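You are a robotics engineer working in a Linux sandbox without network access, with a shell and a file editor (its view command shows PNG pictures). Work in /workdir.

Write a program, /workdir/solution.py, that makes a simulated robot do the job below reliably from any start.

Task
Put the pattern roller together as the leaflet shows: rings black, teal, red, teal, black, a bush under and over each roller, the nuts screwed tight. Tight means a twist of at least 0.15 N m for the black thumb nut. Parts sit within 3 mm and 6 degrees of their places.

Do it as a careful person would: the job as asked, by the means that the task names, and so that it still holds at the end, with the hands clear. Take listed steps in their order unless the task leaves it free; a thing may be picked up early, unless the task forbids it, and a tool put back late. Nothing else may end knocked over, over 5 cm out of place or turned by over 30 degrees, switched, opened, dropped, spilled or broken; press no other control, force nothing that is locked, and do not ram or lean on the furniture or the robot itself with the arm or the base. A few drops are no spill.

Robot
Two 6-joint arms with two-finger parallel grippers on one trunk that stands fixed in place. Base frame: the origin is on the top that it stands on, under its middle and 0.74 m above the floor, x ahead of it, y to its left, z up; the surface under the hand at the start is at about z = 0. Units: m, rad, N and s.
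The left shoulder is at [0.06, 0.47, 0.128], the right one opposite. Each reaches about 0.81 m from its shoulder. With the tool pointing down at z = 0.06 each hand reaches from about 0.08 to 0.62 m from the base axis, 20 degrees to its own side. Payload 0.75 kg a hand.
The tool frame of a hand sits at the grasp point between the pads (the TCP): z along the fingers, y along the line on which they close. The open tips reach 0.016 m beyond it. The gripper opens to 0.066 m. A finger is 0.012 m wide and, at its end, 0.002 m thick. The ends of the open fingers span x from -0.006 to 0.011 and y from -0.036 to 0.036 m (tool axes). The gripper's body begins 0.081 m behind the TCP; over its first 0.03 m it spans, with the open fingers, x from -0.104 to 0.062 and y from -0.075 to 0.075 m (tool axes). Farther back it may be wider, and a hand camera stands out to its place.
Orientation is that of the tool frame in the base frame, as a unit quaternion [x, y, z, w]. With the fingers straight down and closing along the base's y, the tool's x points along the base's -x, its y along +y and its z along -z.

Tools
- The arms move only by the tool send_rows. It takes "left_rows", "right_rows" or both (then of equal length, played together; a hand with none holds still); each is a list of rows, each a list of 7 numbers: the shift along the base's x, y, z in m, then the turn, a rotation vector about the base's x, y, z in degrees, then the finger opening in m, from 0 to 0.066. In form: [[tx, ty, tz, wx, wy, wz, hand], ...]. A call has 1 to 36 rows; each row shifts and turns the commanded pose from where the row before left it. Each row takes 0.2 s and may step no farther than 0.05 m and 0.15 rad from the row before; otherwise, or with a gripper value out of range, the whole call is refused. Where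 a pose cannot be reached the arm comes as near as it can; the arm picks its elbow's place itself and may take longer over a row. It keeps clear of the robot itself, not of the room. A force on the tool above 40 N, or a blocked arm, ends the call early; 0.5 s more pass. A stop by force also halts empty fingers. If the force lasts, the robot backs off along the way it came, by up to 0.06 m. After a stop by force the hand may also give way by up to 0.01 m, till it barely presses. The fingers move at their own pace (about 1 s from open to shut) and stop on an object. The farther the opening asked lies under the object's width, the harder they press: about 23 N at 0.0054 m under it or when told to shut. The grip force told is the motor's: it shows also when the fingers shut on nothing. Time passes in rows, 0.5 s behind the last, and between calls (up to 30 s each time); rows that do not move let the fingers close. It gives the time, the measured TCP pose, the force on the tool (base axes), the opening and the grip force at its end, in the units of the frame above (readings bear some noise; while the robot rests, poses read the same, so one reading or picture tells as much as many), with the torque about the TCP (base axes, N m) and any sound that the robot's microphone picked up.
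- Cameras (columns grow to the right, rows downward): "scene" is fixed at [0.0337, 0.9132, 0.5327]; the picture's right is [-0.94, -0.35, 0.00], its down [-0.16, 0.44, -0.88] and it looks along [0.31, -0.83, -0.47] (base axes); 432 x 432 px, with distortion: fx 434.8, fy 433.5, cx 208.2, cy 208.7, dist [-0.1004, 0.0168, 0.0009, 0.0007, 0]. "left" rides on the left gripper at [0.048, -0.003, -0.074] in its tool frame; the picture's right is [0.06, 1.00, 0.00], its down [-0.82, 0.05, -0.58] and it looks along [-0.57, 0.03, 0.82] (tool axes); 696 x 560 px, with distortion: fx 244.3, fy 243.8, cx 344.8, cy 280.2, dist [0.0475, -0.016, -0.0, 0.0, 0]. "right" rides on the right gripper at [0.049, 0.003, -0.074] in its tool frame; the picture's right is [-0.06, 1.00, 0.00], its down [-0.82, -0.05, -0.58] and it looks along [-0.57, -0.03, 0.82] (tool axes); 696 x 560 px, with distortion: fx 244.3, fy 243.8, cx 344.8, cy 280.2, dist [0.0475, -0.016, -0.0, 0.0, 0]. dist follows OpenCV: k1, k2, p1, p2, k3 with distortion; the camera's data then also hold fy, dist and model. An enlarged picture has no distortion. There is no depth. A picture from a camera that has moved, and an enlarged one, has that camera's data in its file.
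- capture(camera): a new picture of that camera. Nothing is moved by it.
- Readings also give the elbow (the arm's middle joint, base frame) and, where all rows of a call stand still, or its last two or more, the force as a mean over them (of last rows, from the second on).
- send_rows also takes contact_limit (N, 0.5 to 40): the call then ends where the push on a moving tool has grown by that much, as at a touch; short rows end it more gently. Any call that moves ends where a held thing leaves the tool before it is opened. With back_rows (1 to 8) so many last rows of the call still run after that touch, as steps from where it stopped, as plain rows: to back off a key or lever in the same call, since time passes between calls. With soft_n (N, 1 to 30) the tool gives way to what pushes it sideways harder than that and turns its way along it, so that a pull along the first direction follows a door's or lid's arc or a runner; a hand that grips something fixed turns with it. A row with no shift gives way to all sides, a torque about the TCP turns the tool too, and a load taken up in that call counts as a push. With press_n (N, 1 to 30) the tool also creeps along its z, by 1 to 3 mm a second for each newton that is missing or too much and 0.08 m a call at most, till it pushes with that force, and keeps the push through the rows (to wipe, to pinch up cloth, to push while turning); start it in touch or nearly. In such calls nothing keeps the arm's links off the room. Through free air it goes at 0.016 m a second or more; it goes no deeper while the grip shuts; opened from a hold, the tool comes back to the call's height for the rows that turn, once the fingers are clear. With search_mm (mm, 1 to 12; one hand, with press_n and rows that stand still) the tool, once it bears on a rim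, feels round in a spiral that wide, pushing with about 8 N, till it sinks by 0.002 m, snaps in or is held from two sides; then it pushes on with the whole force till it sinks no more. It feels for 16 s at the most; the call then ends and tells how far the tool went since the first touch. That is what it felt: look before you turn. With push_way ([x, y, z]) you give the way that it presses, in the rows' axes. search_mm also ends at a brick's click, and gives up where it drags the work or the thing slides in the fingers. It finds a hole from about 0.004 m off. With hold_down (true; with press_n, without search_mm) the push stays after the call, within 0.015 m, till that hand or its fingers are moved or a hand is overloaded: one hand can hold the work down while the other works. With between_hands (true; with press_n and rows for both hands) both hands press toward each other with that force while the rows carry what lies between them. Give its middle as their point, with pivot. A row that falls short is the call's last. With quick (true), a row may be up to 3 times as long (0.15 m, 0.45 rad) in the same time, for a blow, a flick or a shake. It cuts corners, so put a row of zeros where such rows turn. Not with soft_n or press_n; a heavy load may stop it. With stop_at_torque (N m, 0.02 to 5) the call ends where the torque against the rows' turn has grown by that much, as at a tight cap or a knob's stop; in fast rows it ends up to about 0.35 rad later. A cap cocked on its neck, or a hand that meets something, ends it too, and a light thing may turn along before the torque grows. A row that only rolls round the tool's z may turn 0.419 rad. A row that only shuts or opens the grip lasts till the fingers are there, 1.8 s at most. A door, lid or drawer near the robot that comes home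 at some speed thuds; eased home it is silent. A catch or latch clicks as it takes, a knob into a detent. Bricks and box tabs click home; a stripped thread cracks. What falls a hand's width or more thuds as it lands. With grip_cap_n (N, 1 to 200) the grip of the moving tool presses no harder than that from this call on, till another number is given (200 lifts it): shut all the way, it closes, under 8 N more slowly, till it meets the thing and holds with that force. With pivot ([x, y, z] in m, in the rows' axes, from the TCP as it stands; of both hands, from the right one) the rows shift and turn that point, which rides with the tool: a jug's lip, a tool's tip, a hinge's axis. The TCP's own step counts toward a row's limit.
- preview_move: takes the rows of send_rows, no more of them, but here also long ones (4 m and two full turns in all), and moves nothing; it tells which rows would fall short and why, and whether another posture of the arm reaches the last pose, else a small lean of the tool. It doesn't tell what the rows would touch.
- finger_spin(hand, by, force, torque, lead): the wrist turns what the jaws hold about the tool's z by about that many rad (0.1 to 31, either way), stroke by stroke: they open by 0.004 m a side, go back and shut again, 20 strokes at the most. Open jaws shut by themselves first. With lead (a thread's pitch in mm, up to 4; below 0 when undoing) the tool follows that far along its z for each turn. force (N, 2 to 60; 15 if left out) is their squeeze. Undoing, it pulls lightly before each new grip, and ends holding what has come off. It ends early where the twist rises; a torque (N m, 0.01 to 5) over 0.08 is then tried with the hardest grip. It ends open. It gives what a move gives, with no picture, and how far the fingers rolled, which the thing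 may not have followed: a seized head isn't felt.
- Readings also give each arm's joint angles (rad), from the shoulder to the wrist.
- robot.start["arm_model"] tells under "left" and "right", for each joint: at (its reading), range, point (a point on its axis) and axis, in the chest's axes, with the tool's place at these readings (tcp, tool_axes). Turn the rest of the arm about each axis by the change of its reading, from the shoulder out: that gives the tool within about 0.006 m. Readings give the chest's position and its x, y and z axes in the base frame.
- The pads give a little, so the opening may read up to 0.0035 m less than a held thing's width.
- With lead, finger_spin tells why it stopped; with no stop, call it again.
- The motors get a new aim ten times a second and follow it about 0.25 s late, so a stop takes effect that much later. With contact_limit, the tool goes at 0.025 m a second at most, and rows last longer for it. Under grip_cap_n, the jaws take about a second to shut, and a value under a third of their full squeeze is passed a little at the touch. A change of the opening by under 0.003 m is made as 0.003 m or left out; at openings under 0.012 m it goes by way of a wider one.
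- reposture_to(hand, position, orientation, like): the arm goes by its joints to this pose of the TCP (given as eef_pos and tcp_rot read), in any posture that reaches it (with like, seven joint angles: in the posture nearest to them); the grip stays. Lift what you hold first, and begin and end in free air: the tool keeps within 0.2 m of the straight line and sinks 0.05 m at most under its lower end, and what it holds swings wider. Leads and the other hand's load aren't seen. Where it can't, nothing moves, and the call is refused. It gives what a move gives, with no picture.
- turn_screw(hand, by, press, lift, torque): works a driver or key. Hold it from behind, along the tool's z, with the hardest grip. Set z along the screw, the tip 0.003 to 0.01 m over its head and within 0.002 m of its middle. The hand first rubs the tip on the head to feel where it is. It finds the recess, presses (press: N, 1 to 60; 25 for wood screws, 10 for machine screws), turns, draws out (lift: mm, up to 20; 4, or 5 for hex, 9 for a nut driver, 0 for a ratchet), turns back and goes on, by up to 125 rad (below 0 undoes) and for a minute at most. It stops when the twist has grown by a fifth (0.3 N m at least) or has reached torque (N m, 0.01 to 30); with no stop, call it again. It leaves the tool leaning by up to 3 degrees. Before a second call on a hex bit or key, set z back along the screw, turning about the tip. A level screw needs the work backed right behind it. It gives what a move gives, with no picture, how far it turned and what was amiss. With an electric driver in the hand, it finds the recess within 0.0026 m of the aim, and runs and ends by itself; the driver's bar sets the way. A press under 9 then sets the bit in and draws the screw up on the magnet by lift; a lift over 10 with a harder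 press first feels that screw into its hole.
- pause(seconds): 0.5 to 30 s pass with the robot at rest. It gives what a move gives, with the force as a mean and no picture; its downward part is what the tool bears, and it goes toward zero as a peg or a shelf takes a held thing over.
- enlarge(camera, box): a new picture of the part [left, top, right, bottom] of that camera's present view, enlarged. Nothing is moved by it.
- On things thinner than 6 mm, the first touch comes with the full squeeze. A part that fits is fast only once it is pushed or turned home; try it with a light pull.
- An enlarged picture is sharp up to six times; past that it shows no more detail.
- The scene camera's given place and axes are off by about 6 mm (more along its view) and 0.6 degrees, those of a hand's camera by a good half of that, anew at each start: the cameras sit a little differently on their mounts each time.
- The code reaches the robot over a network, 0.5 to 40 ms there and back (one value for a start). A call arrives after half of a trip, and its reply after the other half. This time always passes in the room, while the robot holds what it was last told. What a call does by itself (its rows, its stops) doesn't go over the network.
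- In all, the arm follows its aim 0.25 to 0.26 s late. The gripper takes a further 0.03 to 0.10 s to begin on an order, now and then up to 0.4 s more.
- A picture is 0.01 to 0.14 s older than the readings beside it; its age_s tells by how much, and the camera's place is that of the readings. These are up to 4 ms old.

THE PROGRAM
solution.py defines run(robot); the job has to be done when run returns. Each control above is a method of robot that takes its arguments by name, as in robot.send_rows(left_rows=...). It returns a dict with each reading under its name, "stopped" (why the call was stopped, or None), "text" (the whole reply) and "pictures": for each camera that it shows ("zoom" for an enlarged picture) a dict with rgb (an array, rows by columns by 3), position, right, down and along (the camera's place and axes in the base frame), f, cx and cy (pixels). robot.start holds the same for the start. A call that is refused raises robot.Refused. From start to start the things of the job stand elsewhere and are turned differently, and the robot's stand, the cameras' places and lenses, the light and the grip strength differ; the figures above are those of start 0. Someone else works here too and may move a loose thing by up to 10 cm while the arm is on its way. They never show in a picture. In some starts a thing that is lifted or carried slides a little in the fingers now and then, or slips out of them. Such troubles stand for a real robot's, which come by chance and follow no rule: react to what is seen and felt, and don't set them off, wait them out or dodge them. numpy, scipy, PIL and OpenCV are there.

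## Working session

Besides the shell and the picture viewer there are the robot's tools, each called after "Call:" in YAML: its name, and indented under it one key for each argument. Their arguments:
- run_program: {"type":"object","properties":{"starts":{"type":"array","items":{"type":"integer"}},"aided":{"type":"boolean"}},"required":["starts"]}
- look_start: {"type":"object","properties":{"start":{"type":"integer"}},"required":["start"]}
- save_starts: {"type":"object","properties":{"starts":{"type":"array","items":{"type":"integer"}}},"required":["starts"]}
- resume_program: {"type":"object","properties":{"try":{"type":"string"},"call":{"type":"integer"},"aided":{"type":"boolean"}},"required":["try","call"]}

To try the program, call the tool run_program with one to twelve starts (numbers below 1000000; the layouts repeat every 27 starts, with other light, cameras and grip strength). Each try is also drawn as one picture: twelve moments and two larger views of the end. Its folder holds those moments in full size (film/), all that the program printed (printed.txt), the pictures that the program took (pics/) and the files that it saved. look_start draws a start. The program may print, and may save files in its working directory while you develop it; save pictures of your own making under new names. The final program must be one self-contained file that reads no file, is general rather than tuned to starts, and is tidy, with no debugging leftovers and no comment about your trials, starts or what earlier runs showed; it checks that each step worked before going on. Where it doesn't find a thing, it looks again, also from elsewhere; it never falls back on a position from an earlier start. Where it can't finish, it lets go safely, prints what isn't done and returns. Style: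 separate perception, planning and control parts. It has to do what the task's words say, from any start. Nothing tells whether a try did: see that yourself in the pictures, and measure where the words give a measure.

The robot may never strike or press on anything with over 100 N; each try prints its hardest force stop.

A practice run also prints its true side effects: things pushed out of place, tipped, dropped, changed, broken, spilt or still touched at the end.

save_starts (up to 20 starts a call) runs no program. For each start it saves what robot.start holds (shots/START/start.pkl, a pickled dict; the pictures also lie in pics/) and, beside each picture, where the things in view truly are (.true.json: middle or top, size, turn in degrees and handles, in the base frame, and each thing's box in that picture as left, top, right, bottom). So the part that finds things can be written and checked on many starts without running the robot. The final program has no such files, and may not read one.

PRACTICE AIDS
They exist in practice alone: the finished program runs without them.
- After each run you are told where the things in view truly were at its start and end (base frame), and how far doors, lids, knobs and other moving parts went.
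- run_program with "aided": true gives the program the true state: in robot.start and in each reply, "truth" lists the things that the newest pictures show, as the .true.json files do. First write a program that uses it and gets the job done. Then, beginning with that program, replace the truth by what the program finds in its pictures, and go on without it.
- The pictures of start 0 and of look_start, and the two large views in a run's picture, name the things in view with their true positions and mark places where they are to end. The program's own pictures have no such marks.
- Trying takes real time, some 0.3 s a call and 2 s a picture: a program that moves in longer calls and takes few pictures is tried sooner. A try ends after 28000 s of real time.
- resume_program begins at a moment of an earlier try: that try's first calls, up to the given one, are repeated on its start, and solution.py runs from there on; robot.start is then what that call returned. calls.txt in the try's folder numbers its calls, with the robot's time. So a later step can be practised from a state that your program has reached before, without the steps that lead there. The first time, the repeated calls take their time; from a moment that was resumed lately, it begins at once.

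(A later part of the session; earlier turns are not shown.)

```bash
cd /workdir && cat src/20_fit.py src/25_shapes.py
```

```text
# ======================================================================================
# Perception: fitting a shape's edges to a picture
# ======================================================================================

# A cue weighs the log colours so that the sum is higher inside an edge than outside it.
ANY = (0, 0, 0)
LIGHT, DARK = (0.3, 0.4, 0.3), (-0.3, -0.4, -0.3)
BLUE, TEAL, RED, YELLOW, WHITE = (-1, 0, 1), (-1, 1, 0), (1, -1, 0), (0.7, 0.7, -1.4), (-0.2, 0, 1.2)


def edge_rows(X, along, outward, cue):
    """Edge samples as rows of point, direction, way out of the shape, and cue."""
    n = len(X)
    return np.hstack([X] + [np.broadcast_to(np.asarray(v, float), (n, 3)) for v in (along, outward, cue)])


def line(a, b, outward, cue, step):
    a, b = np.asarray(a, float), np.asarray(b, float)
    n = max(2, int(norm(b - a) / step))
    return edge_rows(a + np.outer((np.arange(n) + 0.5) / n, b - a), unit(b - a), outward, cue)


def arc(centre, radius, cue, step, start=0.0, sweep=2 * math.pi):
    n = max(int(2.5 * sweep), int(radius * sweep / step), 1)
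    a = start + (np.arange(n) + 0.5) / n * sweep
    out = np.c_[np.cos(a), np.sin(a), 0 * a]
    return edge_rows(centre + radius * out, np.c_[-out[:, 1], out[:, 0], 0 * a], out, cue)


def facing(eye, x, y, radius):
    """Bearing of the eye from an upright cylinder, and half the angle of wall that it sees."""
    d = math.hypot(eye[0] - x, eye[1] - y)
    return math.atan2(eye[1] - y, eye[0] - x), math.acos(min(1.0, radius / max(d, 1e-9)))


def limbs(eye, radius, z0, z1, cue, step, x=0.0, y=0.0):
    """The two outlines of an upright cylinder's wall."""
    bearing, half = facing(eye, x, y, radius)
    rows = [np.zeros((0, 12))]
    for side in (-1, 1) if half > 0.05 else ():
        out = np.array([math.cos(bearing + side * half), math.sin(bearing + side * half), 0])
        foot = np.array([x, y, 0]) + radius * out
        rows.append(line(foot + z0 * EZ, foot + z1 * EZ, out, cue, step))
    return np.vstack(rows)


def box_edges(eye, box, cue, step, crease=ANY):
    """The outline of a box, and the creases between the faces that the eye sees."""
    rows = [np.zeros((0, 12))]
    for i in range(3):
        j, k = (i + 1) % 3, (i + 2) % 3
        for sj, sk in itertools.product((-1, 1), repeat=2):
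            seen = [s * (eye[m] - box.centre[m]) > box.half[m] for m, s in ((j, sj), (k, sk))]
            if not any(seen) or (all(seen) and crease is None):
                continue
            out = np.zeros(3)
            out[[j, k]] = sj, sk
            middle, reach = box.centre + out * box.half, np.eye(3)[i] * box.half
            rows.append(line(middle - reach, middle + reach, out, crease if all(seen) else cue, step))
    return np.vstack(rows)


def revolved(profile, count=36):
    """Points on the circles (radius, z) of a body of revolution."""
    a = np.linspace(0, 2 * math.pi, count, endpoint=False)
    return np.vstack([np.c_[radius * np.cos(a), radius * np.sin(a), z + 0 * a] for radius, z in profile])


def silhouette(eye, points, cue, step):
    """The outline of the convex hull of points."""
    seen = (points - eye) @ swing(EZ, points.mean(0) - eye)
    flat = seen[:, :2] / np.maximum(seen[:, 2:], 1e-3) * seen[:, 2].mean()
    order = cv2.convexHull(np.float32(flat / MM), returnPoints=False)[:, 0]
    order = np.r_[order, order[0]]
    length = np.r_[0, np.cumsum(np.linalg.norm(np.diff(flat[order], axis=0), axis=1))]
    at = np.linspace(0, length[-1], max(16, int(length[-1] / step)), endpoint=False)
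    X = np.stack([np.interp(at, length, column) for column in points[order].T], 1)
    along = unit(np.roll(X, -1, 0) - np.roll(X, 1, 0))
    outward = unit(np.cross(along, X - eye))
    return edge_rows(X, along, outward * np.sign(((X - X.mean(0)) * outward).sum(1, keepdims=True)), cue)


def square(half, z, cue, step):
    corners = [(half * x, half * y, z) for x, y in ((-1, -1), (1, -1), (1, 1), (-1, 1))]
    return np.vstack([line(corners[i - 1], corners[i], out, cue, step) for i, out in enumerate((-EX, -EY, EX, EY))])


def stadium(half_length, radius, z, cue, step):
    """Outline of a plate with round ends that lies along y."""
    rows = [line((s * radius, -half_length, z), (s * radius, half_length, z), s * EX, cue, step) for s in (-1, 1)]
    rows += [arc(np.array([0, s * half_length, z]), radius, cue, step, (1 - s) * math.pi / 2, math.pi) for s in (-1, 1)]
    return np.vstack(rows)


def in_the_way(eye, points, solids):
    """The solids that may stand between the eye and these points."""
    if not len(solids) or not len(points):
        return []
    middle = points.mean(0)
    ray, hubs = middle - eye, np.array([solid.centre for solid in solids]) - eye
    along = np.clip(hubs @ ray / (ray @ ray), 0, 1)
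    apart = np.linalg.norm(hubs - along[:, None] * ray, axis=1) - np.linalg.norm(points - middle, axis=1).max()
    return [solid for solid, distance in zip(solids, apart) if distance < solid.reach + 3 * MM]


def hidden(eye, points, solids):
    """Which of these points the solids hide from the eye."""
    found = np.zeros(len(points), bool)
    for solid in in_the_way(eye, points, solids):
        found |= solid.blocks(eye, points, 2 * MM)
    return found


class View:
    """A picture with its lens and its camera's pose (x right, y down, z ahead)."""

    def __init__(self, picture, T=None):
        self.rgb = np.ascontiguousarray(picture["rgb"][..., :3])
        self.focal = np.array([picture["f"], picture.get("fy", picture["f"])], float)
        self.middle = np.array([picture["cx"], picture["cy"]], float)
        self.bend = np.array(picture.get("dist", (0, 0))[:2], float)
        self.size = np.array(self.rgb.shape[1::-1])
        axes = np.c_[picture["right"], picture["down"], picture["along"]]
        self.told = pose(picture["position"], Rotation.from_matrix(axes).as_matrix())
        self.T = self.told if T is None else T
        self.log = np.log(cv2.GaussianBlur(self.rgb.astype(np.float32), (0, 0), 0.8) + 14)
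        self.free, self.screens, self.trust_cues = np.ones(self.rgb.shape[:2], np.uint8), [], True

    @property
    def eye(self):
        return self.T[:3, 3]

    def project(self, X):
        v = (X - self.eye) @ self.T[:3, :3]
        x = v[..., :2] / np.maximum(v[..., 2:], 1e-4)
        r2 = np.minimum((x * x).sum(-1, keepdims=True), 4.0)
        return x * (1 + self.bend[0] * r2 + self.bend[1] * r2 * r2) * self.focal + self.middle

    def ray(self, uv):
        x = bent = (np.asarray(uv, float) - self.middle) / self.focal
        for _ in range(5):
            r2 = (x * x).sum(-1, keepdims=True)
            x = bent / (1 + self.bend[0] * r2 + self.bend[1] * r2 * r2)
        return unit(np.concatenate([x, np.ones_like(x[..., :1])], -1)) @ self.T[:3, :3].T

    def on_level(self, uv, z):
        d = self.ray(uv)
        return self.eye + d * (z - self.eye[2]) / np.minimum(d[..., 2:], -1e-3)

    def pixel_size(self, X):
        return max(float((X - self.eye) @ self.T[:3, 2]), 0.02) / self.focal[0]

    def shows(self, uv, margin=3):
        """Which pixels lie in the picture and aren't covered by the hand."""
        inside = ((uv >= margin) & (uv < self.size - margin)).all(-1)
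        at = np.clip(uv, 0, self.size - 1).astype(int)
        return inside & (self.free[at[..., 1], at[..., 0]] > 0)

    def sample(self, uv):
        uv = uv.astype(np.float32)
        return cv2.remap(self.log, uv[..., 0], uv[..., 1], cv2.INTER_LINEAR, borderMode=cv2.BORDER_REPLICATE)


class Sighting:
    """A shape's visible edge samples in one view, each with the likeliest picture edges near it."""

    def __init__(self, view, shape, T, reach, screens):
        eye = apply(inverse(T), view.eye)
        rows = shape.edges(eye, shape.spacing * view.pixel_size(T[:3, 3]))
        X = apply(T, rows[:, :3])
        uv = view.project(X)
        keep = view.shows(uv)
        rows, X, uv = rows[keep], X[keep], uv[keep]
        keep = np.ones(len(X), bool)
        for solid in shape.solids:
            keep &= ~solid.blocks(eye, rows[:, :3], -0.25 * MM)
        short = X + unit(view.eye - X) * 3 * MM
        for solid in in_the_way(view.eye, X, screens):
            keep &= ~solid.blocks(view.eye, short, 0.7 * MM)
        rows, X, uv = rows[keep], X[keep], uv[keep]
        along = unit(view.project(X + 1e-4 * rows[:, 3:6] @ T[:3, :3].T) - uv)
        normal = np.c_[along[:, 1], -along[:, 0]]
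        outward = view.project(X + 1e-4 * rows[:, 6:9] @ T[:3, :3].T) - uv
        normal *= np.where((normal * outward).sum(1) < 0, -1, 1)[:, None]
        self.view, self.points, self.uv, self.normal = view, rows[:, :3], uv, normal
        self.offset, self.strength = np.zeros((2, 0, 3))
        if len(X):
            self.offset, self.strength = self.search(along, rows[:, 9:] * view.trust_cues, reach, shape.contrast)

    def search(self, along, cue, reach, contrast):
        steps = np.arange(-reach - 2, reach + 3.0)
        track = self.uv[:, None] + steps[:, None] * self.normal[:, None]
        colour = sum(self.view.sample(track + t * along[:, None]) for t in (-1.5, 0, 1.5)) / 3
        drop = colour[:, :-2] - colour[:, 2:]
        slope = np.where(cue.any(1)[:, None], np.einsum("nmc,nc->nm", drop, cue), 0.6 * np.linalg.norm(drop, axis=2))
        before, at, after = slope[:, :-2], slope[:, 1:-1], slope[:, 2:]
        peak = (at >= before) & (at > after) & (at > 0.25 * contrast) & self.view.shows(track[:, 2:-2], 1)
        strength = np.where(peak, at * at / (at * at + contrast * contrast), 0)
        strength *= np.sqrt(np.maximum(at, 0) / np.maximum(np.where(peak, at, 0).max(1, keepdims=True), 1e-6)).clip(0, 1)
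        offset = steps[2:-2] + 0.5 * (before - after) / np.minimum(before - 2 * at + after, -1e-6)
        best = np.argsort(-strength * (1 - 0.3 * (steps[2:-2] / reach) ** 2), axis=1)[:, :3]
        return np.take_along_axis(np.where(peak, offset, 0), best, 1), np.take_along_axis(strength, best, 1)

    def match(self, T, tolerance):
        """How far each sample is from its picture edge with the shape at T, and the weight of that."""
        moved = ((self.view.project(apply(T, self.points)) - self.uv) * self.normal).sum(1)
        miss = self.offset - moved[:, None]
        weight = self.strength / (1 + (miss / tolerance) ** 2) ** 2
        best = weight.argmax(1)[:, None]
        return np.take_along_axis(miss, best, 1)[:, 0], np.take_along_axis(weight, best, 1)[:, 0]

    def slopes(self, T, pivot):
        X = apply(T, self.points)
        uv = self.view.project(X)
        by_shift = np.stack([((self.view.project(X + 1e-5 * e) - uv) * self.normal).sum(1) for e in np.eye(3)], 1) * 1e5
        return np.hstack([by_shift, np.cross(X - pivot, by_shift)])


# score: mean support of the visible edge samples; information: about the pivot, without the prior
Fit = namedtuple("Fit", "T score count information")


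def fit_shape(views, shape, T, prior, reaches, screens=(), expected=None, pivot=None):
    """Refines a shape's pose, searching for its edges ever closer (reaches, in pixels)."""
    expected = T if expected is None else expected
    anchor = np.zeros(3) if pivot is None else apply(inverse(expected), pivot)
    information, sightings = np.zeros((6, 6)), []
    for reach in reaches:
        sightings = [s for s in (Sighting(v, shape, T, int(reach), screens) for v in views) if len(s.points)]
        if sum(len(s.points) for s in sightings) < 8:
            return Fit(T, 0.0, 0, np.zeros((6, 6)))
        slopes = np.vstack([s.slopes(T, apply(T, anchor)) for s in sightings])
        for tolerance in np.maximum(reach * np.array([0.8, 0.55, 0.4, 0.3]), 1.0):
            miss, weight = np.hstack([s.match(T, tolerance) for s in sightings])
            weighted = slopes.T * weight / tolerance ** 2
            information = weighted @ slopes
            pull = np.r_[apply(expected, anchor) - apply(T, anchor), gap(T, expected)[3:]]
            T = nudged(T, np.linalg.solve(information + prior, weighted @ miss + prior @ pull), apply(T, anchor))
    if not sightings:
        return Fit(T, 0.0, 0, information)
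    weight = np.hstack([s.match(T, 2.0)[1] for s in sightings])
    return Fit(T, float(weight.mean()), len(weight), information)


# ======================================================================================
# Perception: what the things look like
# ======================================================================================
# The world frame has its origin on the table under the cage's middle rod, with y toward the end rod.

PITCH = 53.25 * MM
BOARD_TOP, JIG_TOP, CAGE_FLOOR, SHOULDER, TIP = 14 * MM, 36 * MM, 41 * MM, 156 * MM, 168 * MM
END_ROD, MIDDLE_ROD, POST = PITCH, 0.0, -PITCH
BOARD = Box((-0.145, -0.44, 0), (0.185, 0.40, BOARD_TOP))
JIG = Box((-0.036, -0.09, BOARD_TOP), (0.036, 0.09, JIG_TOP))
SQUARE_POST = Box((-5.65 * MM, POST - 5.65 * MM, CAGE_FLOOR), (5.65 * MM, POST + 5.65 * MM, SHOULDER))
RODS = [Cylinder(4 * MM, CAGE_FLOOR, SHOULDER, 0, y) for y in (END_ROD, MIDDLE_ROD)]
STUDS = [Cylinder(3 * MM, SHOULDER, TIP, 0, y) for y in (END_ROD, MIDDLE_ROD, POST)]
POSTS = [SQUARE_POST, *RODS, *STUDS]
HANDLE_PEG = Box((-0.072, -0.2635, BOARD_TOP), (-0.058, -0.2495, 0.055))
FIXTURES = [JIG, Box((-0.02, -0.073, JIG_TOP), (0.02, 0.073, CAGE_FLOOR)), HANDLE_PEG,
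            *[Box((0.096, y - 5 * MM, 0), (0.153, y + 5 * MM, 0.026)) for y in (-0.0345, 0.0345)]]
FLOORS = [Box((-0.6, -1.5, -0.5), (0.5, 1.5, 0)), BOARD]
LEAFLET = Placed(Box((0, -0.235, 0), (0.3, 0.215, 0.32)), pose((0.2, 0, 0), about_y(29.5 * DEG)))
SURROUNDINGS = [Box((0.39, -1.5, 0), (0.9, 1.5, 1)), Box((0.21, -0.235, 0), (0.5, 0.215, 0.02)), LEAFLET,
                Box((-0.04, -0.56, 0), (0.08, -0.5, 0.035)), Box((-0.3, -1.2, 0), (0.4, -0.56, 0.1)),
                Box((-0.3, 0.58, 0), (0.4, 1.2, 0.1))]
PLATE_STORE = np.array([0.125, 0, 28.5 * MM])
WORK_AREA = Box((-0.26, -0.54, -1), (0.3, 0.54, 1))


def slab_outline(eye, z0, z1, cue, step):
    """Outline of a side plate that lies between two levels."""
    near, far = (z1, z0) if eye[2] > (z0 + z1) / 2 else (z0, z1)
    rows = stadium(PITCH, 19.8 * MM, near, cue, step)
    rows[((eye - rows[:, :3]) * rows[:, 6:9]).sum(1) > 0, 2] = far
    return rows


class Bench:
    """The board with the jig and the cage in it."""

    spacing, contrast = 7, 0.1
    solids = [JIG, SQUARE_POST, *RODS]

    def __init__(self, board=True, cage=True):
        self.board, self.cage = board, cage

    def edges(self, eye, step):
        rows = [slab_outline(eye, JIG_TOP + 1 * MM, CAGE_FLOOR, BLUE, 0.7 * step)]
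        if self.board:
            corners = [BOARD.centre + BOARD.half * (x, y, 1) for x, y in ((-1, -1), (1, -1), (1, 1), (-1, 1))]
            rows += [line(corners[i - 1], corners[i], out, LIGHT, 1.5 * step) for i, out in enumerate((-EX, -EY, EX, EY))]
        if self.cage:
            rows += [box_edges(eye, JIG, YELLOW, step, None), box_edges(eye, SQUARE_POST, ANY, step, None)]
            rows += [limbs(eye, 4 * MM, CAGE_FLOOR, SHOULDER, ANY, step, 0, y) for y in (END_ROD, MIDDLE_ROD)]
        return np.vstack(rows)


class Cage:
    """The cage seen from near by, with its studs."""

    spacing, contrast = 7, 0.1
    solids = [SQUARE_POST, *RODS, *[Cylinder(2.8 * MM, SHOULDER, TIP - 1 * MM, 0, y) for y in (END_ROD, MIDDLE_ROD, POST)]]

    def edges(self, eye, step):
        rows = [slab_outline(eye, JIG_TOP + 1 * MM, CAGE_FLOOR, BLUE, 1.5 * step), box_edges(eye, SQUARE_POST, ANY, 2 * step, None)]
        rows += [limbs(eye, 4 * MM, CAGE_FLOOR, SHOULDER - 1 * MM, ANY, 2 * step, 0, y) for y in (END_ROD, MIDDLE_ROD)]
        for y in (END_ROD, MIDDLE_ROD, POST):
            bearing, half = facing(eye, 0, y, 3 * MM)
            rows += [limbs(eye, 2.9 * MM, SHOULDER + 1 * MM, TIP - 1 * MM, ANY, step / 2, 0, y),
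                     arc(np.array([0, y, TIP]), 2 * MM, ANY, step / 2),
                     arc(np.array([0, y, TIP - 1 * MM]), 2.9 * MM, ANY, step / 2, bearing + half, 2 * math.pi - 2 * half)]
        return np.vstack(rows)


class Fingers:
    """The two fingers in the tool frame. Their corners are given as x, y beyond the pad, z in mm."""

    spacing, contrast, solids = 5, 0.15, []
    TIP_NEAR, TIP_FAR, TIP_OUT = (8.15, -0.1, 16), (-1.74, -0.1, 16), (8.15, 1.6, 16)
    ROOT_FAR, ROOT_OUT = (-20.7, 5.17, -35), (16.1, 19.7, -25)
    BLADE = [TIP_NEAR, TIP_FAR, TIP_OUT, ROOT_OUT, ROOT_FAR, (-28, 7, -55), (16, 7, -45)]
    BASE = [ROOT_OUT, (19, 31, -36), (27, 33, -46), (28, 42, -66), (28, 7, -66), (-28, 7, -55), (-28, 7, -78), (-28, 42, -78)]

    def __init__(self, opening):
        self.opening = opening

    def corners(self, corners, side):
        return (np.array(corners) * MM + EY * self.opening / 2) * (1, side, 1)

    def edges(self, eye, step):
        rows = []
        for side in (-1, 1):
            near, far, out, root_far, root_out = self.corners(
                [self.TIP_NEAR, self.TIP_FAR, self.TIP_OUT, self.ROOT_FAR, self.ROOT_OUT], side)
            rows += [line(0.9 * near + 0.1 * far, 0.9 * far + 0.1 * near, -side * EY, DARK, 1 * MM),
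                     line(0.97 * far + 0.03 * root_far, root_far, -side * EY, DARK, 1.8 * MM),
                     line(0.95 * out + 0.05 * root_out, root_out, EX, DARK, 1.5 * MM)]
        return np.vstack(rows)

    def mask(self, view, tool):
        """Marks what the hand hides in a picture of its own camera."""
        rail = np.array([(x, y, z) for x in (-0.03, 0.033) for y in (-0.078, 0.078) for z in (-0.080, -0.11)])
        bodies = [self.corners(body, side) for body in (self.BLADE, self.BASE) for side in (-1, 1)]
        for corners in bodies + [rail]:
            mix = np.linspace(0, 1, 9)[:, None, None, None]
            X = apply(tool, (mix * corners[:, None] + (1 - mix) * corners[None]).reshape(-1, 3))
            X = X[(X - view.eye) @ view.T[:3, 2] > 4 * MM]
            if len(X) > 2:
                outline = cv2.convexHull(np.clip(view.project(X), -4000, 4000).astype(np.int32))
                cv2.fillConvexPoly(view.free, outline, 0)
        view.free = cv2.erode(view.free, np.ones((3 + 2 * int(view.focal[0] / 160),) * 2, np.uint8))


class Round:
    """A cylindrical part with a bore along z. Like every part, it has its origin in the middle of the bore."""

    spacing, contrast, finest, bore, reversible = 4, 0.1, 0.17 * MM, 4.5 * MM, True

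    def __init__(self, name, radius, height, cue, relief=0.0):
        self.name, self.cue = name, cue
        self.radius, self.height, self.relief = radius * MM, height * MM, relief * MM
        self.width = 2 * (self.radius + self.relief)
        self.solids = [Cylinder(self.radius, -self.height / 2, self.height / 2)]
        self.hull = [Cylinder(self.width / 2, -self.height / 2, self.height / 2)]
        self.corners = revolved([(self.width / 2, -self.height / 2), (self.width / 2, self.height / 2)])

    def edges(self, eye, step):
        bearing, half = facing(eye, 0, 0, self.radius)
        rows = [] if self.relief else [limbs(eye, self.radius, -self.height / 2, self.height / 2, self.cue, step)]
        for way in (-1, 1):
            face = way * self.height / 2 * EZ
            if eye[2] * way > self.height / 2:
                rows += [arc(face, self.radius, self.cue, step, bearing + half, 2 * math.pi - 2 * half),
                         arc(face, self.radius, ANY, step, bearing - half, 2 * half), arc(face, self.bore, ANY, step / 2)]
            elif half > 0.05:
                rows.append(arc(face, self.radius, self.cue, step * (3 if self.relief else 1), bearing - half, 2 * half))
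                rows[-1][:, 8] = way
        return np.vstack(rows or [np.zeros((0, 12))])


class Ribbed(Round):
    """A ring with two ribs round it."""

    RIB = (2.2 * MM, 4.2 * MM)

    def __init__(self, *arguments, **options):
        super().__init__(*arguments, **options)
        self.solids += [Cylinder(self.width / 2, *sorted(np.multiply(way, self.RIB))) for way in (-1, 1)]

    def edges(self, eye, step):
        way, (bearing, half) = math.copysign(1, eye[2]), facing(eye, 0, 0, self.radius)
        face, outer = way * self.height / 2 * EZ, way * self.RIB[1] * EZ
        rows = [arc(face, self.bore, ANY, step / 2), arc(face, self.radius, ANY, step), arc(outer, self.width / 2, ANY, step),
                arc(outer, self.radius, ANY, 2 * step, bearing - half, 2 * half), arc(-outer, self.width / 2, DARK, step, bearing - half, 2 * half)]
        rows[-1][:, 8] = -way
        return np.vstack(rows)


class Nut:
    """A knurled base with a blind bore, under a dome."""

    name, cue, spacing, contrast, finest, reversible = "thumb nut", DARK, 3, 0.1, 0.33 * MM, False
    height, width, bore = 20 * MM, 24.4 * MM, 3.25 * MM
    corners = revolved(np.array([(11.75, -10), (11.75, 0.2), (8.6, 4.6), (6.9, 7.5), (4.5, 9.3), (1, 10)]) * MM)
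    solids, hull = [], [Cylinder(12.2 * MM, -10 * MM, 1 * MM), Cylinder(8.5 * MM, 1 * MM, 10 * MM)]

    def edges(self, eye, step):
        aside = unit(cross(EZ, eye)) * (11.75 + min(0.55, norm(unit(eye)[:2]))) * MM
        ridges = [side * aside + z * EZ for side in (-1, 1) for z in (-9 * MM, -0.5 * MM)]
        rows = [silhouette(eye, np.vstack([self.corners, ridges]), DARK, step)]
        if eye[2] < -self.height:
            rows.append(arc(-self.height / 2 * EZ, self.bore, ANY, step / 2))
        return np.vstack(rows)


class Handle:
    """A square sleeve with a wooden grip along -y."""

    name, cue, spacing, contrast, finest, reversible = "handle", DARK, 5, 0.1, 0.25 * MM, True
    height, width, bore = 115 * MM, 24 * MM, 6.85 * MM
    SLEEVE = Box(np.array([-11.65, -11.65, -57.2]) * MM, np.array([11.65, 11.65, 57.2]) * MM)
    ALONG_GRIP = pose(R=turn(EX * math.pi / 2))
    GRIP = apply(ALONG_GRIP, revolved(np.array([(9, 30), (12.3, 38), (13.2, 60), (14.1, 85), (13.6, 110), (12.1, 130), (9, 134)]) * MM))
    solids = [SLEEVE, Placed(Cylinder(12 * MM, 38 * MM, 130 * MM), ALONG_GRIP), Placed(Cylinder(8.8 * MM, 0, 38 * MM), ALONG_GRIP)]
    hull = [SLEEVE, Placed(Cylinder(14 * MM, 34 * MM, 134 * MM), ALONG_GRIP), solids[2]]
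    corners = np.vstack([SLEEVE.surface(1), GRIP])

    def edges(self, eye, step):
        rows = [box_edges(eye, self.SLEEVE, DARK, step, None), silhouette(eye, self.GRIP, YELLOW, step)]
        rows[1] = rows[1][rows[1][:, 1] < -33 * MM]
        if abs(eye[2]) > self.height / 2:
            rows.append(square(self.bore, math.copysign(self.SLEEVE.half[2], eye[2]), DARK, step))
        return np.vstack(rows)


class SidePlate:
    """A flat bar along y, with a hole for each stud."""

    name, cue, spacing, contrast, finest, reversible = "side plate", BLUE, 5, 0.1, 0.2 * MM, True
    height, width, bore = 5 * MM, 39.6 * MM, 3.7 * MM
    solids = hull = [Box((-width / 2, -PITCH, -height / 2), (width / 2, PITCH, height / 2)),
                     Cylinder(width / 2, -height / 2, height / 2, 0, PITCH), Cylinder(width / 2, -height / 2, height / 2, 0, -PITCH)]
    corners = np.vstack([solid.surface(5 * MM) for solid in hull[1:]])

    def edges(self, eye, step):
        face = math.copysign(self.height / 2, eye[2])
        holes = [arc(np.array([0, y, face]), self.bore, ANY, step / 2) for y in (-PITCH, 0, PITCH)]
        return np.vstack([slab_outline(eye, -self.height / 2, self.height / 2, BLUE, step), *holes])


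BUSH, FOAM = Round("white bush", 11, 9, WHITE), Round("foam roller", 24.4, 96, YELLOW)
BLACK_RING = Ribbed("black ring", 26, 13, DARK, relief=1.3)
TEAL_RING, RED_RING = Round("teal ring", 26, 17, TEAL, relief=1.3), Round("red ring", 26, 36, RED, relief=1.3)
NUT, HANDLE, PLATE = Nut(), Handle(), SidePlate()
KIT = {FOAM: 1, RED_RING: 1, TEAL_RING: 2, PLATE: 1, HANDLE: 1, BLACK_RING: 2, BUSH: 4, NUT: 3}
```

```bash
cd /workdir && cat src/30_sight.py src/35_parts.py
```

```text
# ======================================================================================
# Perception: where the cameras are
# ======================================================================================

def patches(view, mask, level, least=6):
    """The connected patches of a mask, each as its pixels and their places on a level."""
    count, labels, stats, _ = cv2.connectedComponentsWithStats(mask.astype(np.uint8) & view.free)
    for label in range(1, count):
        x, y, width, height, area = stats[label]
        if area >= least:
            uv = np.argwhere(labels[y:y + height, x:x + width] == label)[:, ::-1] + (x, y)
            yield uv, view.on_level(uv[::1 + len(uv) // 600], level)


def extent(X):
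    """Middle, long direction, length and width of points on a level."""
    (x, y), (a, b), turned = cv2.minAreaRect((X[:, :2] / MM).astype(np.float32))
    bearing = turned * DEG + (0 if a > b else math.pi / 2)
    return np.array([x * MM, y * MM, X[0, 2]]), bearing, max(a, b) * MM, min(a, b) * MM


def plate_guesses(view, level):
    """Poses of the blue patches that could be side plates."""
    blue = cv2.morphologyEx((view.log @ np.float32(BLUE) > 0.33).astype(np.uint8), cv2.MORPH_CLOSE, np.ones((7, 7)))
    for _, X in patches(view, blue, level, 100):
        middle, bearing, length, width = extent(X)
        if 0.09 < length < 0.2 and 0.025 < width < 0.07:
            yield pose(middle, about_z(wrap(2 * (bearing - math.pi / 2)) / 2))


def reaches_for(view, covariance, place):
    """Search widths in pixels, from what this doubt about a pose calls for down to a few."""
    blur = math.sqrt(np.trace(covariance[:3, :3])) / view.pixel_size(place)
    blur += math.sqrt(np.trace(covariance[3:, 3:])) * view.focal[0]
    return [r for r in (40, 24, 13, 7) if r < 2.2 * blur] + [4, 3]


def fit_bench(view, T, covariance, screens=()):
    prior, reaches = np.linalg.inv(covariance), reaches_for(view, covariance, T[:3, 3])
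    coarse = fit_shape([view], Bench(cage=False), T, prior, [r for r in reaches if r > 7], screens, pivot=view.eye)
    return fit_shape([view], Bench(), coarse.T, prior, [r for r in reaches if r <= 7], screens, T, view.eye)


def find_bench(view):
    """The bench's pose in a view whose own pose is only roughly known, or None."""
    fits = [fit_bench(view, shifted(guess, -CAGE_FLOOR * EZ) @ pose(R=about_z(flip)), np.linalg.inv(spread(0.015, 0.05)))
            for guess in plate_guesses(view, CAGE_FLOOR) for flip in (0, math.pi)]
    best = max(fits, key=lambda fit: fit.score * min(fit.count, 150), default=None)
    return best if best and best.score > 0.5 and best.count > 80 else None


def register(view, screens=()):
    """Corrects a hand view's pose by the bench that it shows, and teaches that to the arm's model."""
    model = view.hand.model
    view.T = model.camera(view.q)
    fit = fit_bench(view, pose(), 2 * model.doubt(view.q), screens)
    if (fit.score < 0.5 or fit.count < 30) and len(model.samples) < 4:
        fit = find_bench(view) or fit
    if fit.score < 0.5 or fit.count < 30:
        return False
    view.T = inverse(fit.T) @ view.T
    model.learn(view.q, view.T, 2 * fit.information)
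    return True


def fit_cage(view, screens):
    """The cage's pose as a close view has it."""
    doubt = 2 * view.hand.model.doubt(view.q)
    reaches = [r for r in (24, 13, 7) if r * view.pixel_size(TIP * EZ) < 4 * MM] + [4, 3]
    return fit_shape([view], Cage(), pose(), np.linalg.inv(doubt), reaches, screens, pivot=view.eye)


def find_mount(views, told_mount):
    """The camera's pose in the tool frame, from where the fingers show in its pictures."""
    mounts = []
    for view in views:
        local = copy.copy(view)
        local.T, local.free = told_mount, np.ones_like(view.free)
        fit = fit_shape([local], Fingers(view.opening), pose(), spread(6 * MM, 0.004), [30, 15, 6, 3], pivot=local.eye)
        if fit.score > 0.6:
            mounts.append(gap(told_mount, inverse(fit.T) @ told_mount))
    return nudged(told_mount, np.median(mounts, axis=0)) if mounts else told_mount


# ======================================================================================
# Perception: where the parts are
# ======================================================================================

HUES = {DARK: (-0.07, 0.14), WHITE: (-0.06, 0.1), TEAL: (-0.84, 0.07), RED: (0.72, 0), YELLOW: (0.09, -0.49), BLUE: (-0.41, 0.56)}
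PAD = np.array([3, 0, 11]) * MM


class Part:
    """A part as last seen. Its merit tells how well the pictures bore it out."""

    def __init__(self, shape, T, merit=1.0):
        self.shape, self.T, self.merit, self.failures = shape, T, merit, 0

    @property
    def place(self):
        return self.T[:3, 3]

    @property
    def solids(self):
        return [Placed(solid, self.T) for solid in self.shape.hull]

    @property
    def points(self):
        return apply(self.T, self.shape.corners[::5])


def tilt_of(shape, T):
    """How far a part is from standing the right way up."""
    tilt = angle(T[:3, 2], EZ)
    return min(tilt, math.pi - tilt) if shape.reversible else tilt


def ground(X):
    """The height of the board or the table under these points."""
    return np.where((np.abs(X[..., :2] - BOARD.centre[:2]) < BOARD.half[:2]).all(-1), BOARD_TOP, 0.0)


def resting(shape, place, R):
    """The pose of a part that rests at this place in this attitude."""
    corners = shape.corners @ R.T
    return pose((*place[:2], (ground(corners + place) - corners[:, 2]).max()), R)


def leaning(bearing, tilt):
    return about_z(bearing) @ about_y(tilt * DEG)


def attitudes(shape, place, count):
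    """The ways in which a part may rest at a place, with so many bearings for those that have one."""
    bearings = np.linspace(0, 2 * math.pi, count, endpoint=False)
    if shape is HANDLE:
        poses = (turn(17 * DEG * EX), about_y(math.pi / 2))
        return ([about_z(k * 20 * DEG) @ R for k in range(18) for R in poses]
                + [about_z(k * math.pi / 2) for k in range(4) if HANDLE_PEG.distance(place * (1, 1, 0.5)) < 0.02])
    if shape is PLATE:
        return [about_z(k * 15 * DEG) for k in range(12)]
    found = [np.eye(3)]
    beyond = np.abs(place[:2] - BOARD.centre[:2]) - BOARD.half[:2]
    if abs(beyond.max()) < shape.width / 2:
        outward = np.sign(place[:2] - BOARD.centre[:2]) * (beyond == beyond.max())
        found.append(leaning(math.atan2(outward[1], outward[0]), 25 if shape.width > 0.04 else 50))
    found += [leaning(bearing / 2, 90) for bearing in bearings[::2]] if shape.reversible else [
        leaning(bearing, tilt) for bearing in bearings for tilt in (90, 142)]
    return found


def blobs(view, shape):
    """Pixels at the middle of patches that have about a part's size and stand out in its colour."""
    level, size = view.log @ np.float32(shape.cue), (shape.width, shape.height) if shape is not PLATE else (shape.width, 0.146)
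    least, most = 0.45 * min(size[0] * size[1], size[0] ** 2), 1.5 * size[0] * math.hypot(*size)
    found = []
    for threshold in np.arange(*np.percentile(level[view.free > 0], (20, 99.99)), 0.07):
        _, _, stats, middles = cv2.connectedComponentsWithStats((level > threshold).astype(np.uint8) & view.free, connectivity=4)
        middles, stats = middles[1:][stats[1:, 4] > 40], stats[1:][stats[1:, 4] > 40]
        if len(stats):
            X = view.on_level(middles, BOARD_TOP + shape.height / 2)
            depth = (X - view.eye) @ view.T[:3, 2]
            scale = depth / view.focal[0] * np.sqrt(depth / np.linalg.norm(X - view.eye, axis=1))
            area, length = stats[:, 4] * scale ** 2, stats[:, 2:4].max(1) * scale
            fits = (least < area) & (area < most) & (length < 1.7 * math.hypot(*size)) & (WORK_AREA.distance(X) < 0)
            for uv, pixels in zip(middles[fits], stats[fits, 4]):
                same = next((group for group in found if norm(group[-1] - uv) < 0.25 * math.sqrt(pixels)), None)
                found.append([uv]) if same is None else same.append(uv)
    return [np.median(group, axis=0) for group in found if len(group) > 1]


def board_hue(view):
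    """The board's hue in a view, as log red and log blue over log green."""
    spots = [(x, y, 1) for x in np.linspace(-0.9, 0.9, 11) for y in np.linspace(-0.95, 0.95, 27)]
    uv = view.project(BOARD.centre + BOARD.half * spots)
    uv = uv[view.shows(uv)]
    return hue(np.median(view.sample(uv[None])[0], axis=0)) if len(uv) > 4 else None


def hue(colour):
    return colour[[0, 2]] - colour[1]


def has_hue(view, uv, shape):
    """Whether the patch round a pixel could have a part's hue."""
    board = board_hue(view)
    if board is None:
        return True
    radius = 0.33 * shape.width / view.pixel_size(view.on_level(uv, BOARD_TOP))
    seen = hue(np.median(view.sample(uv + revolved([(radius, 0)], 12)[None, :, :2])[0], axis=0)) - board
    return norm(seen - HUES[shape.cue]) < min(norm(seen - other) for other in HUES.values()) + 0.12


def reaches_within(view, place, doubt):
    """Search widths in pixels for a part that may be this far off."""
    blur = doubt / view.pixel_size(place)
    return [r for r in (40, 24, 13, 7) if r < 1.4 * blur] + [4, 3]


def fit_part(views, shape, T, doubt, screens, rise=None, tip=0.15):
    """Refines the pose of a part that may be off by doubt sideways, by rise in height and by tip in attitude."""
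    prior = spread((doubt, doubt, rise or doubt), (tip, tip, 0.15))
    nearest = min(views, key=lambda view: view.pixel_size(T[:3, 3]))
    return fit_shape(views, shape, T, prior, reaches_within(nearest, T[:3, 3], doubt), screens)


def worth(fit):
    return fit.score * min(1.0, fit.count / 16)


def fit_any_attitude(view, shape, uv, screens, count, doubt):
    """The best fits of a resting part whose middle shows at a pixel."""
    place, rough = view.on_level(uv, BOARD_TOP + shape.height / 2), []
    for R in attitudes(shape, place, count):
        T = resting(shape, place, R)
        for _ in range(2):
            T = resting(shape, view.on_level(uv, T[2, 3]), R)
        if shape is PLATE and norm((T[:3, 3] - PLATE_STORE)[:2]) < 0.04:
            T[2, 3] = PLATE_STORE[2]
        prior = spread((doubt, doubt, 2 * MM), 0.15)
        rough.append((T, fit_shape([view], shape, T, prior, reaches_within(view, T[:3, 3], doubt)[:2], screens)))
    rough.sort(key=lambda pair: -worth(pair[1]))
    fits = [fit_shape([view], shape, fit.T, spread((doubt, doubt, 2 * MM), 0.15), [5, 3], screens, T) for T, fit in rough[:8]]
    return sorted(fits, key=lambda fit: -worth(fit))


def is_at_rest(shape, T):
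    above = T[2, 3] - resting(shape, T[:3, 3], T[:3, :3])[2, 3]
    return -7 * MM < above < (18 * MM if shape is PLATE else 9 * MM)


def fit_held(view, shape, held):
    """Refines the pose of a held part in the tool frame."""
    local = copy.copy(view)
    local.T, local.trust_cues = view.hand.model.mount, shape is not BUSH
    prior = spread((2 * MM, 0.7 * MM, 2 * MM), (0.06, 0.12, 0.06))
    return fit_shape([local], shape, held, prior, reaches_within(local, held[:3, 3], 4 * MM), pivot=PAD)


class Scene:
    """The map of the parts: the loose ones, and those that are on the cage."""

    TRUSTED = 0.5

    def __init__(self):
        self.loose, self.mounted = [], []

    def solids(self, without=None):
        return FIXTURES + POSTS + [solid for part in self.loose + self.mounted if part is not without for solid in part.solids]

    def screens(self, view=None, without=None, bench=True):
        """What may hide a thing from a camera."""
        parts = [part for part in self.loose + self.mounted if part is not without and part.merit > 0]
        fixed = [LEAFLET, *((JIG, *POSTS) if bench else ())]
        return [*fixed, *(solid for part in parts for solid in part.solids), *(view.screens if view else ())]

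    def trusted(self, shape):
        return sorted((part for part in self.loose if part.shape is shape and part.merit >= self.TRUSTED), key=lambda part: -part.merit)

    def lacking(self, shape, held=()):
        return KIT[shape] - len(self.trusted(shape)) - sum(part.shape is shape for part in [*self.mounted, *held])

    def review(self, view):
        """Stops trusting the parts that a view should show well and doesn't."""
        for part in self.loose:
            if part.merit > 0 and norm(part.place - view.eye) < 0.3 and view.shows(view.project(part.points), 10).mean() > 0.9:
                screens = self.screens(view, part)
                if hidden(view.eye, part.points, screens).mean() < 0.1:
                    if fit_part([view], part.shape, part.T, 5 * MM, screens).score < 0.3:
                        part.merit = 0.0

    def discover(self, view, shape, others=()):
        """Adds the parts of a shape that show in a view and aren't on the map, checked against other views."""
        for uv in blobs(view, shape):
            screens, place = self.screens(view), view.on_level(uv, BOARD_TOP + min(shape.height / 2, 0.02))
            if norm(place - view.eye) > 0.5 or hidden(view.eye, place[None], screens)[0] or not has_hue(view, uv, shape):
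                continue
            doubt = 9 * MM if shape in (FOAM, HANDLE, PLATE) else 4 * MM
            fits = [fit for fit in fit_any_attitude(view, shape, uv, screens, 4, doubt)[:3] if worth(fit) > 0.45]
            found = [self.confirm(Part(shape, fit.T, worth(fit)), others) for fit in fits if is_at_rest(shape, fit.T)]
            best = max(found, key=lambda part: part.merit, default=None)
            if best and best.merit >= self.TRUSTED and not any(
                    solid.distance(best.place) < 0.2 * shape.width for solid in self.screens(view)):
                self.loose.append(best)

    def confirm(self, part, views):
        fits = []
        for view in sorted(views, key=lambda view: norm(part.place - view.eye))[:6]:
            screens = self.screens(view)
            if (len(fits) < 3 and view.shows(view.project(part.points)).mean() > 0.8
                    and norm(part.place - view.eye) < 0.5 and hidden(view.eye, part.points, screens).mean() < 0.3):
                fits.append(fit_part([view], part.shape, part.T, 3 * MM, screens, tip=0.08))
        part.merit = (part.merit + max(map(worth, fits))) / 2 if fits else 0.9 * part.merit
        return part

    def tidy(self, held=()):
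        """Forgets the lost parts of the kinds that are all found again."""
        self.loose = [part for part in self.loose if part.merit > 0 or self.lacking(part.shape, held) > 0]
```

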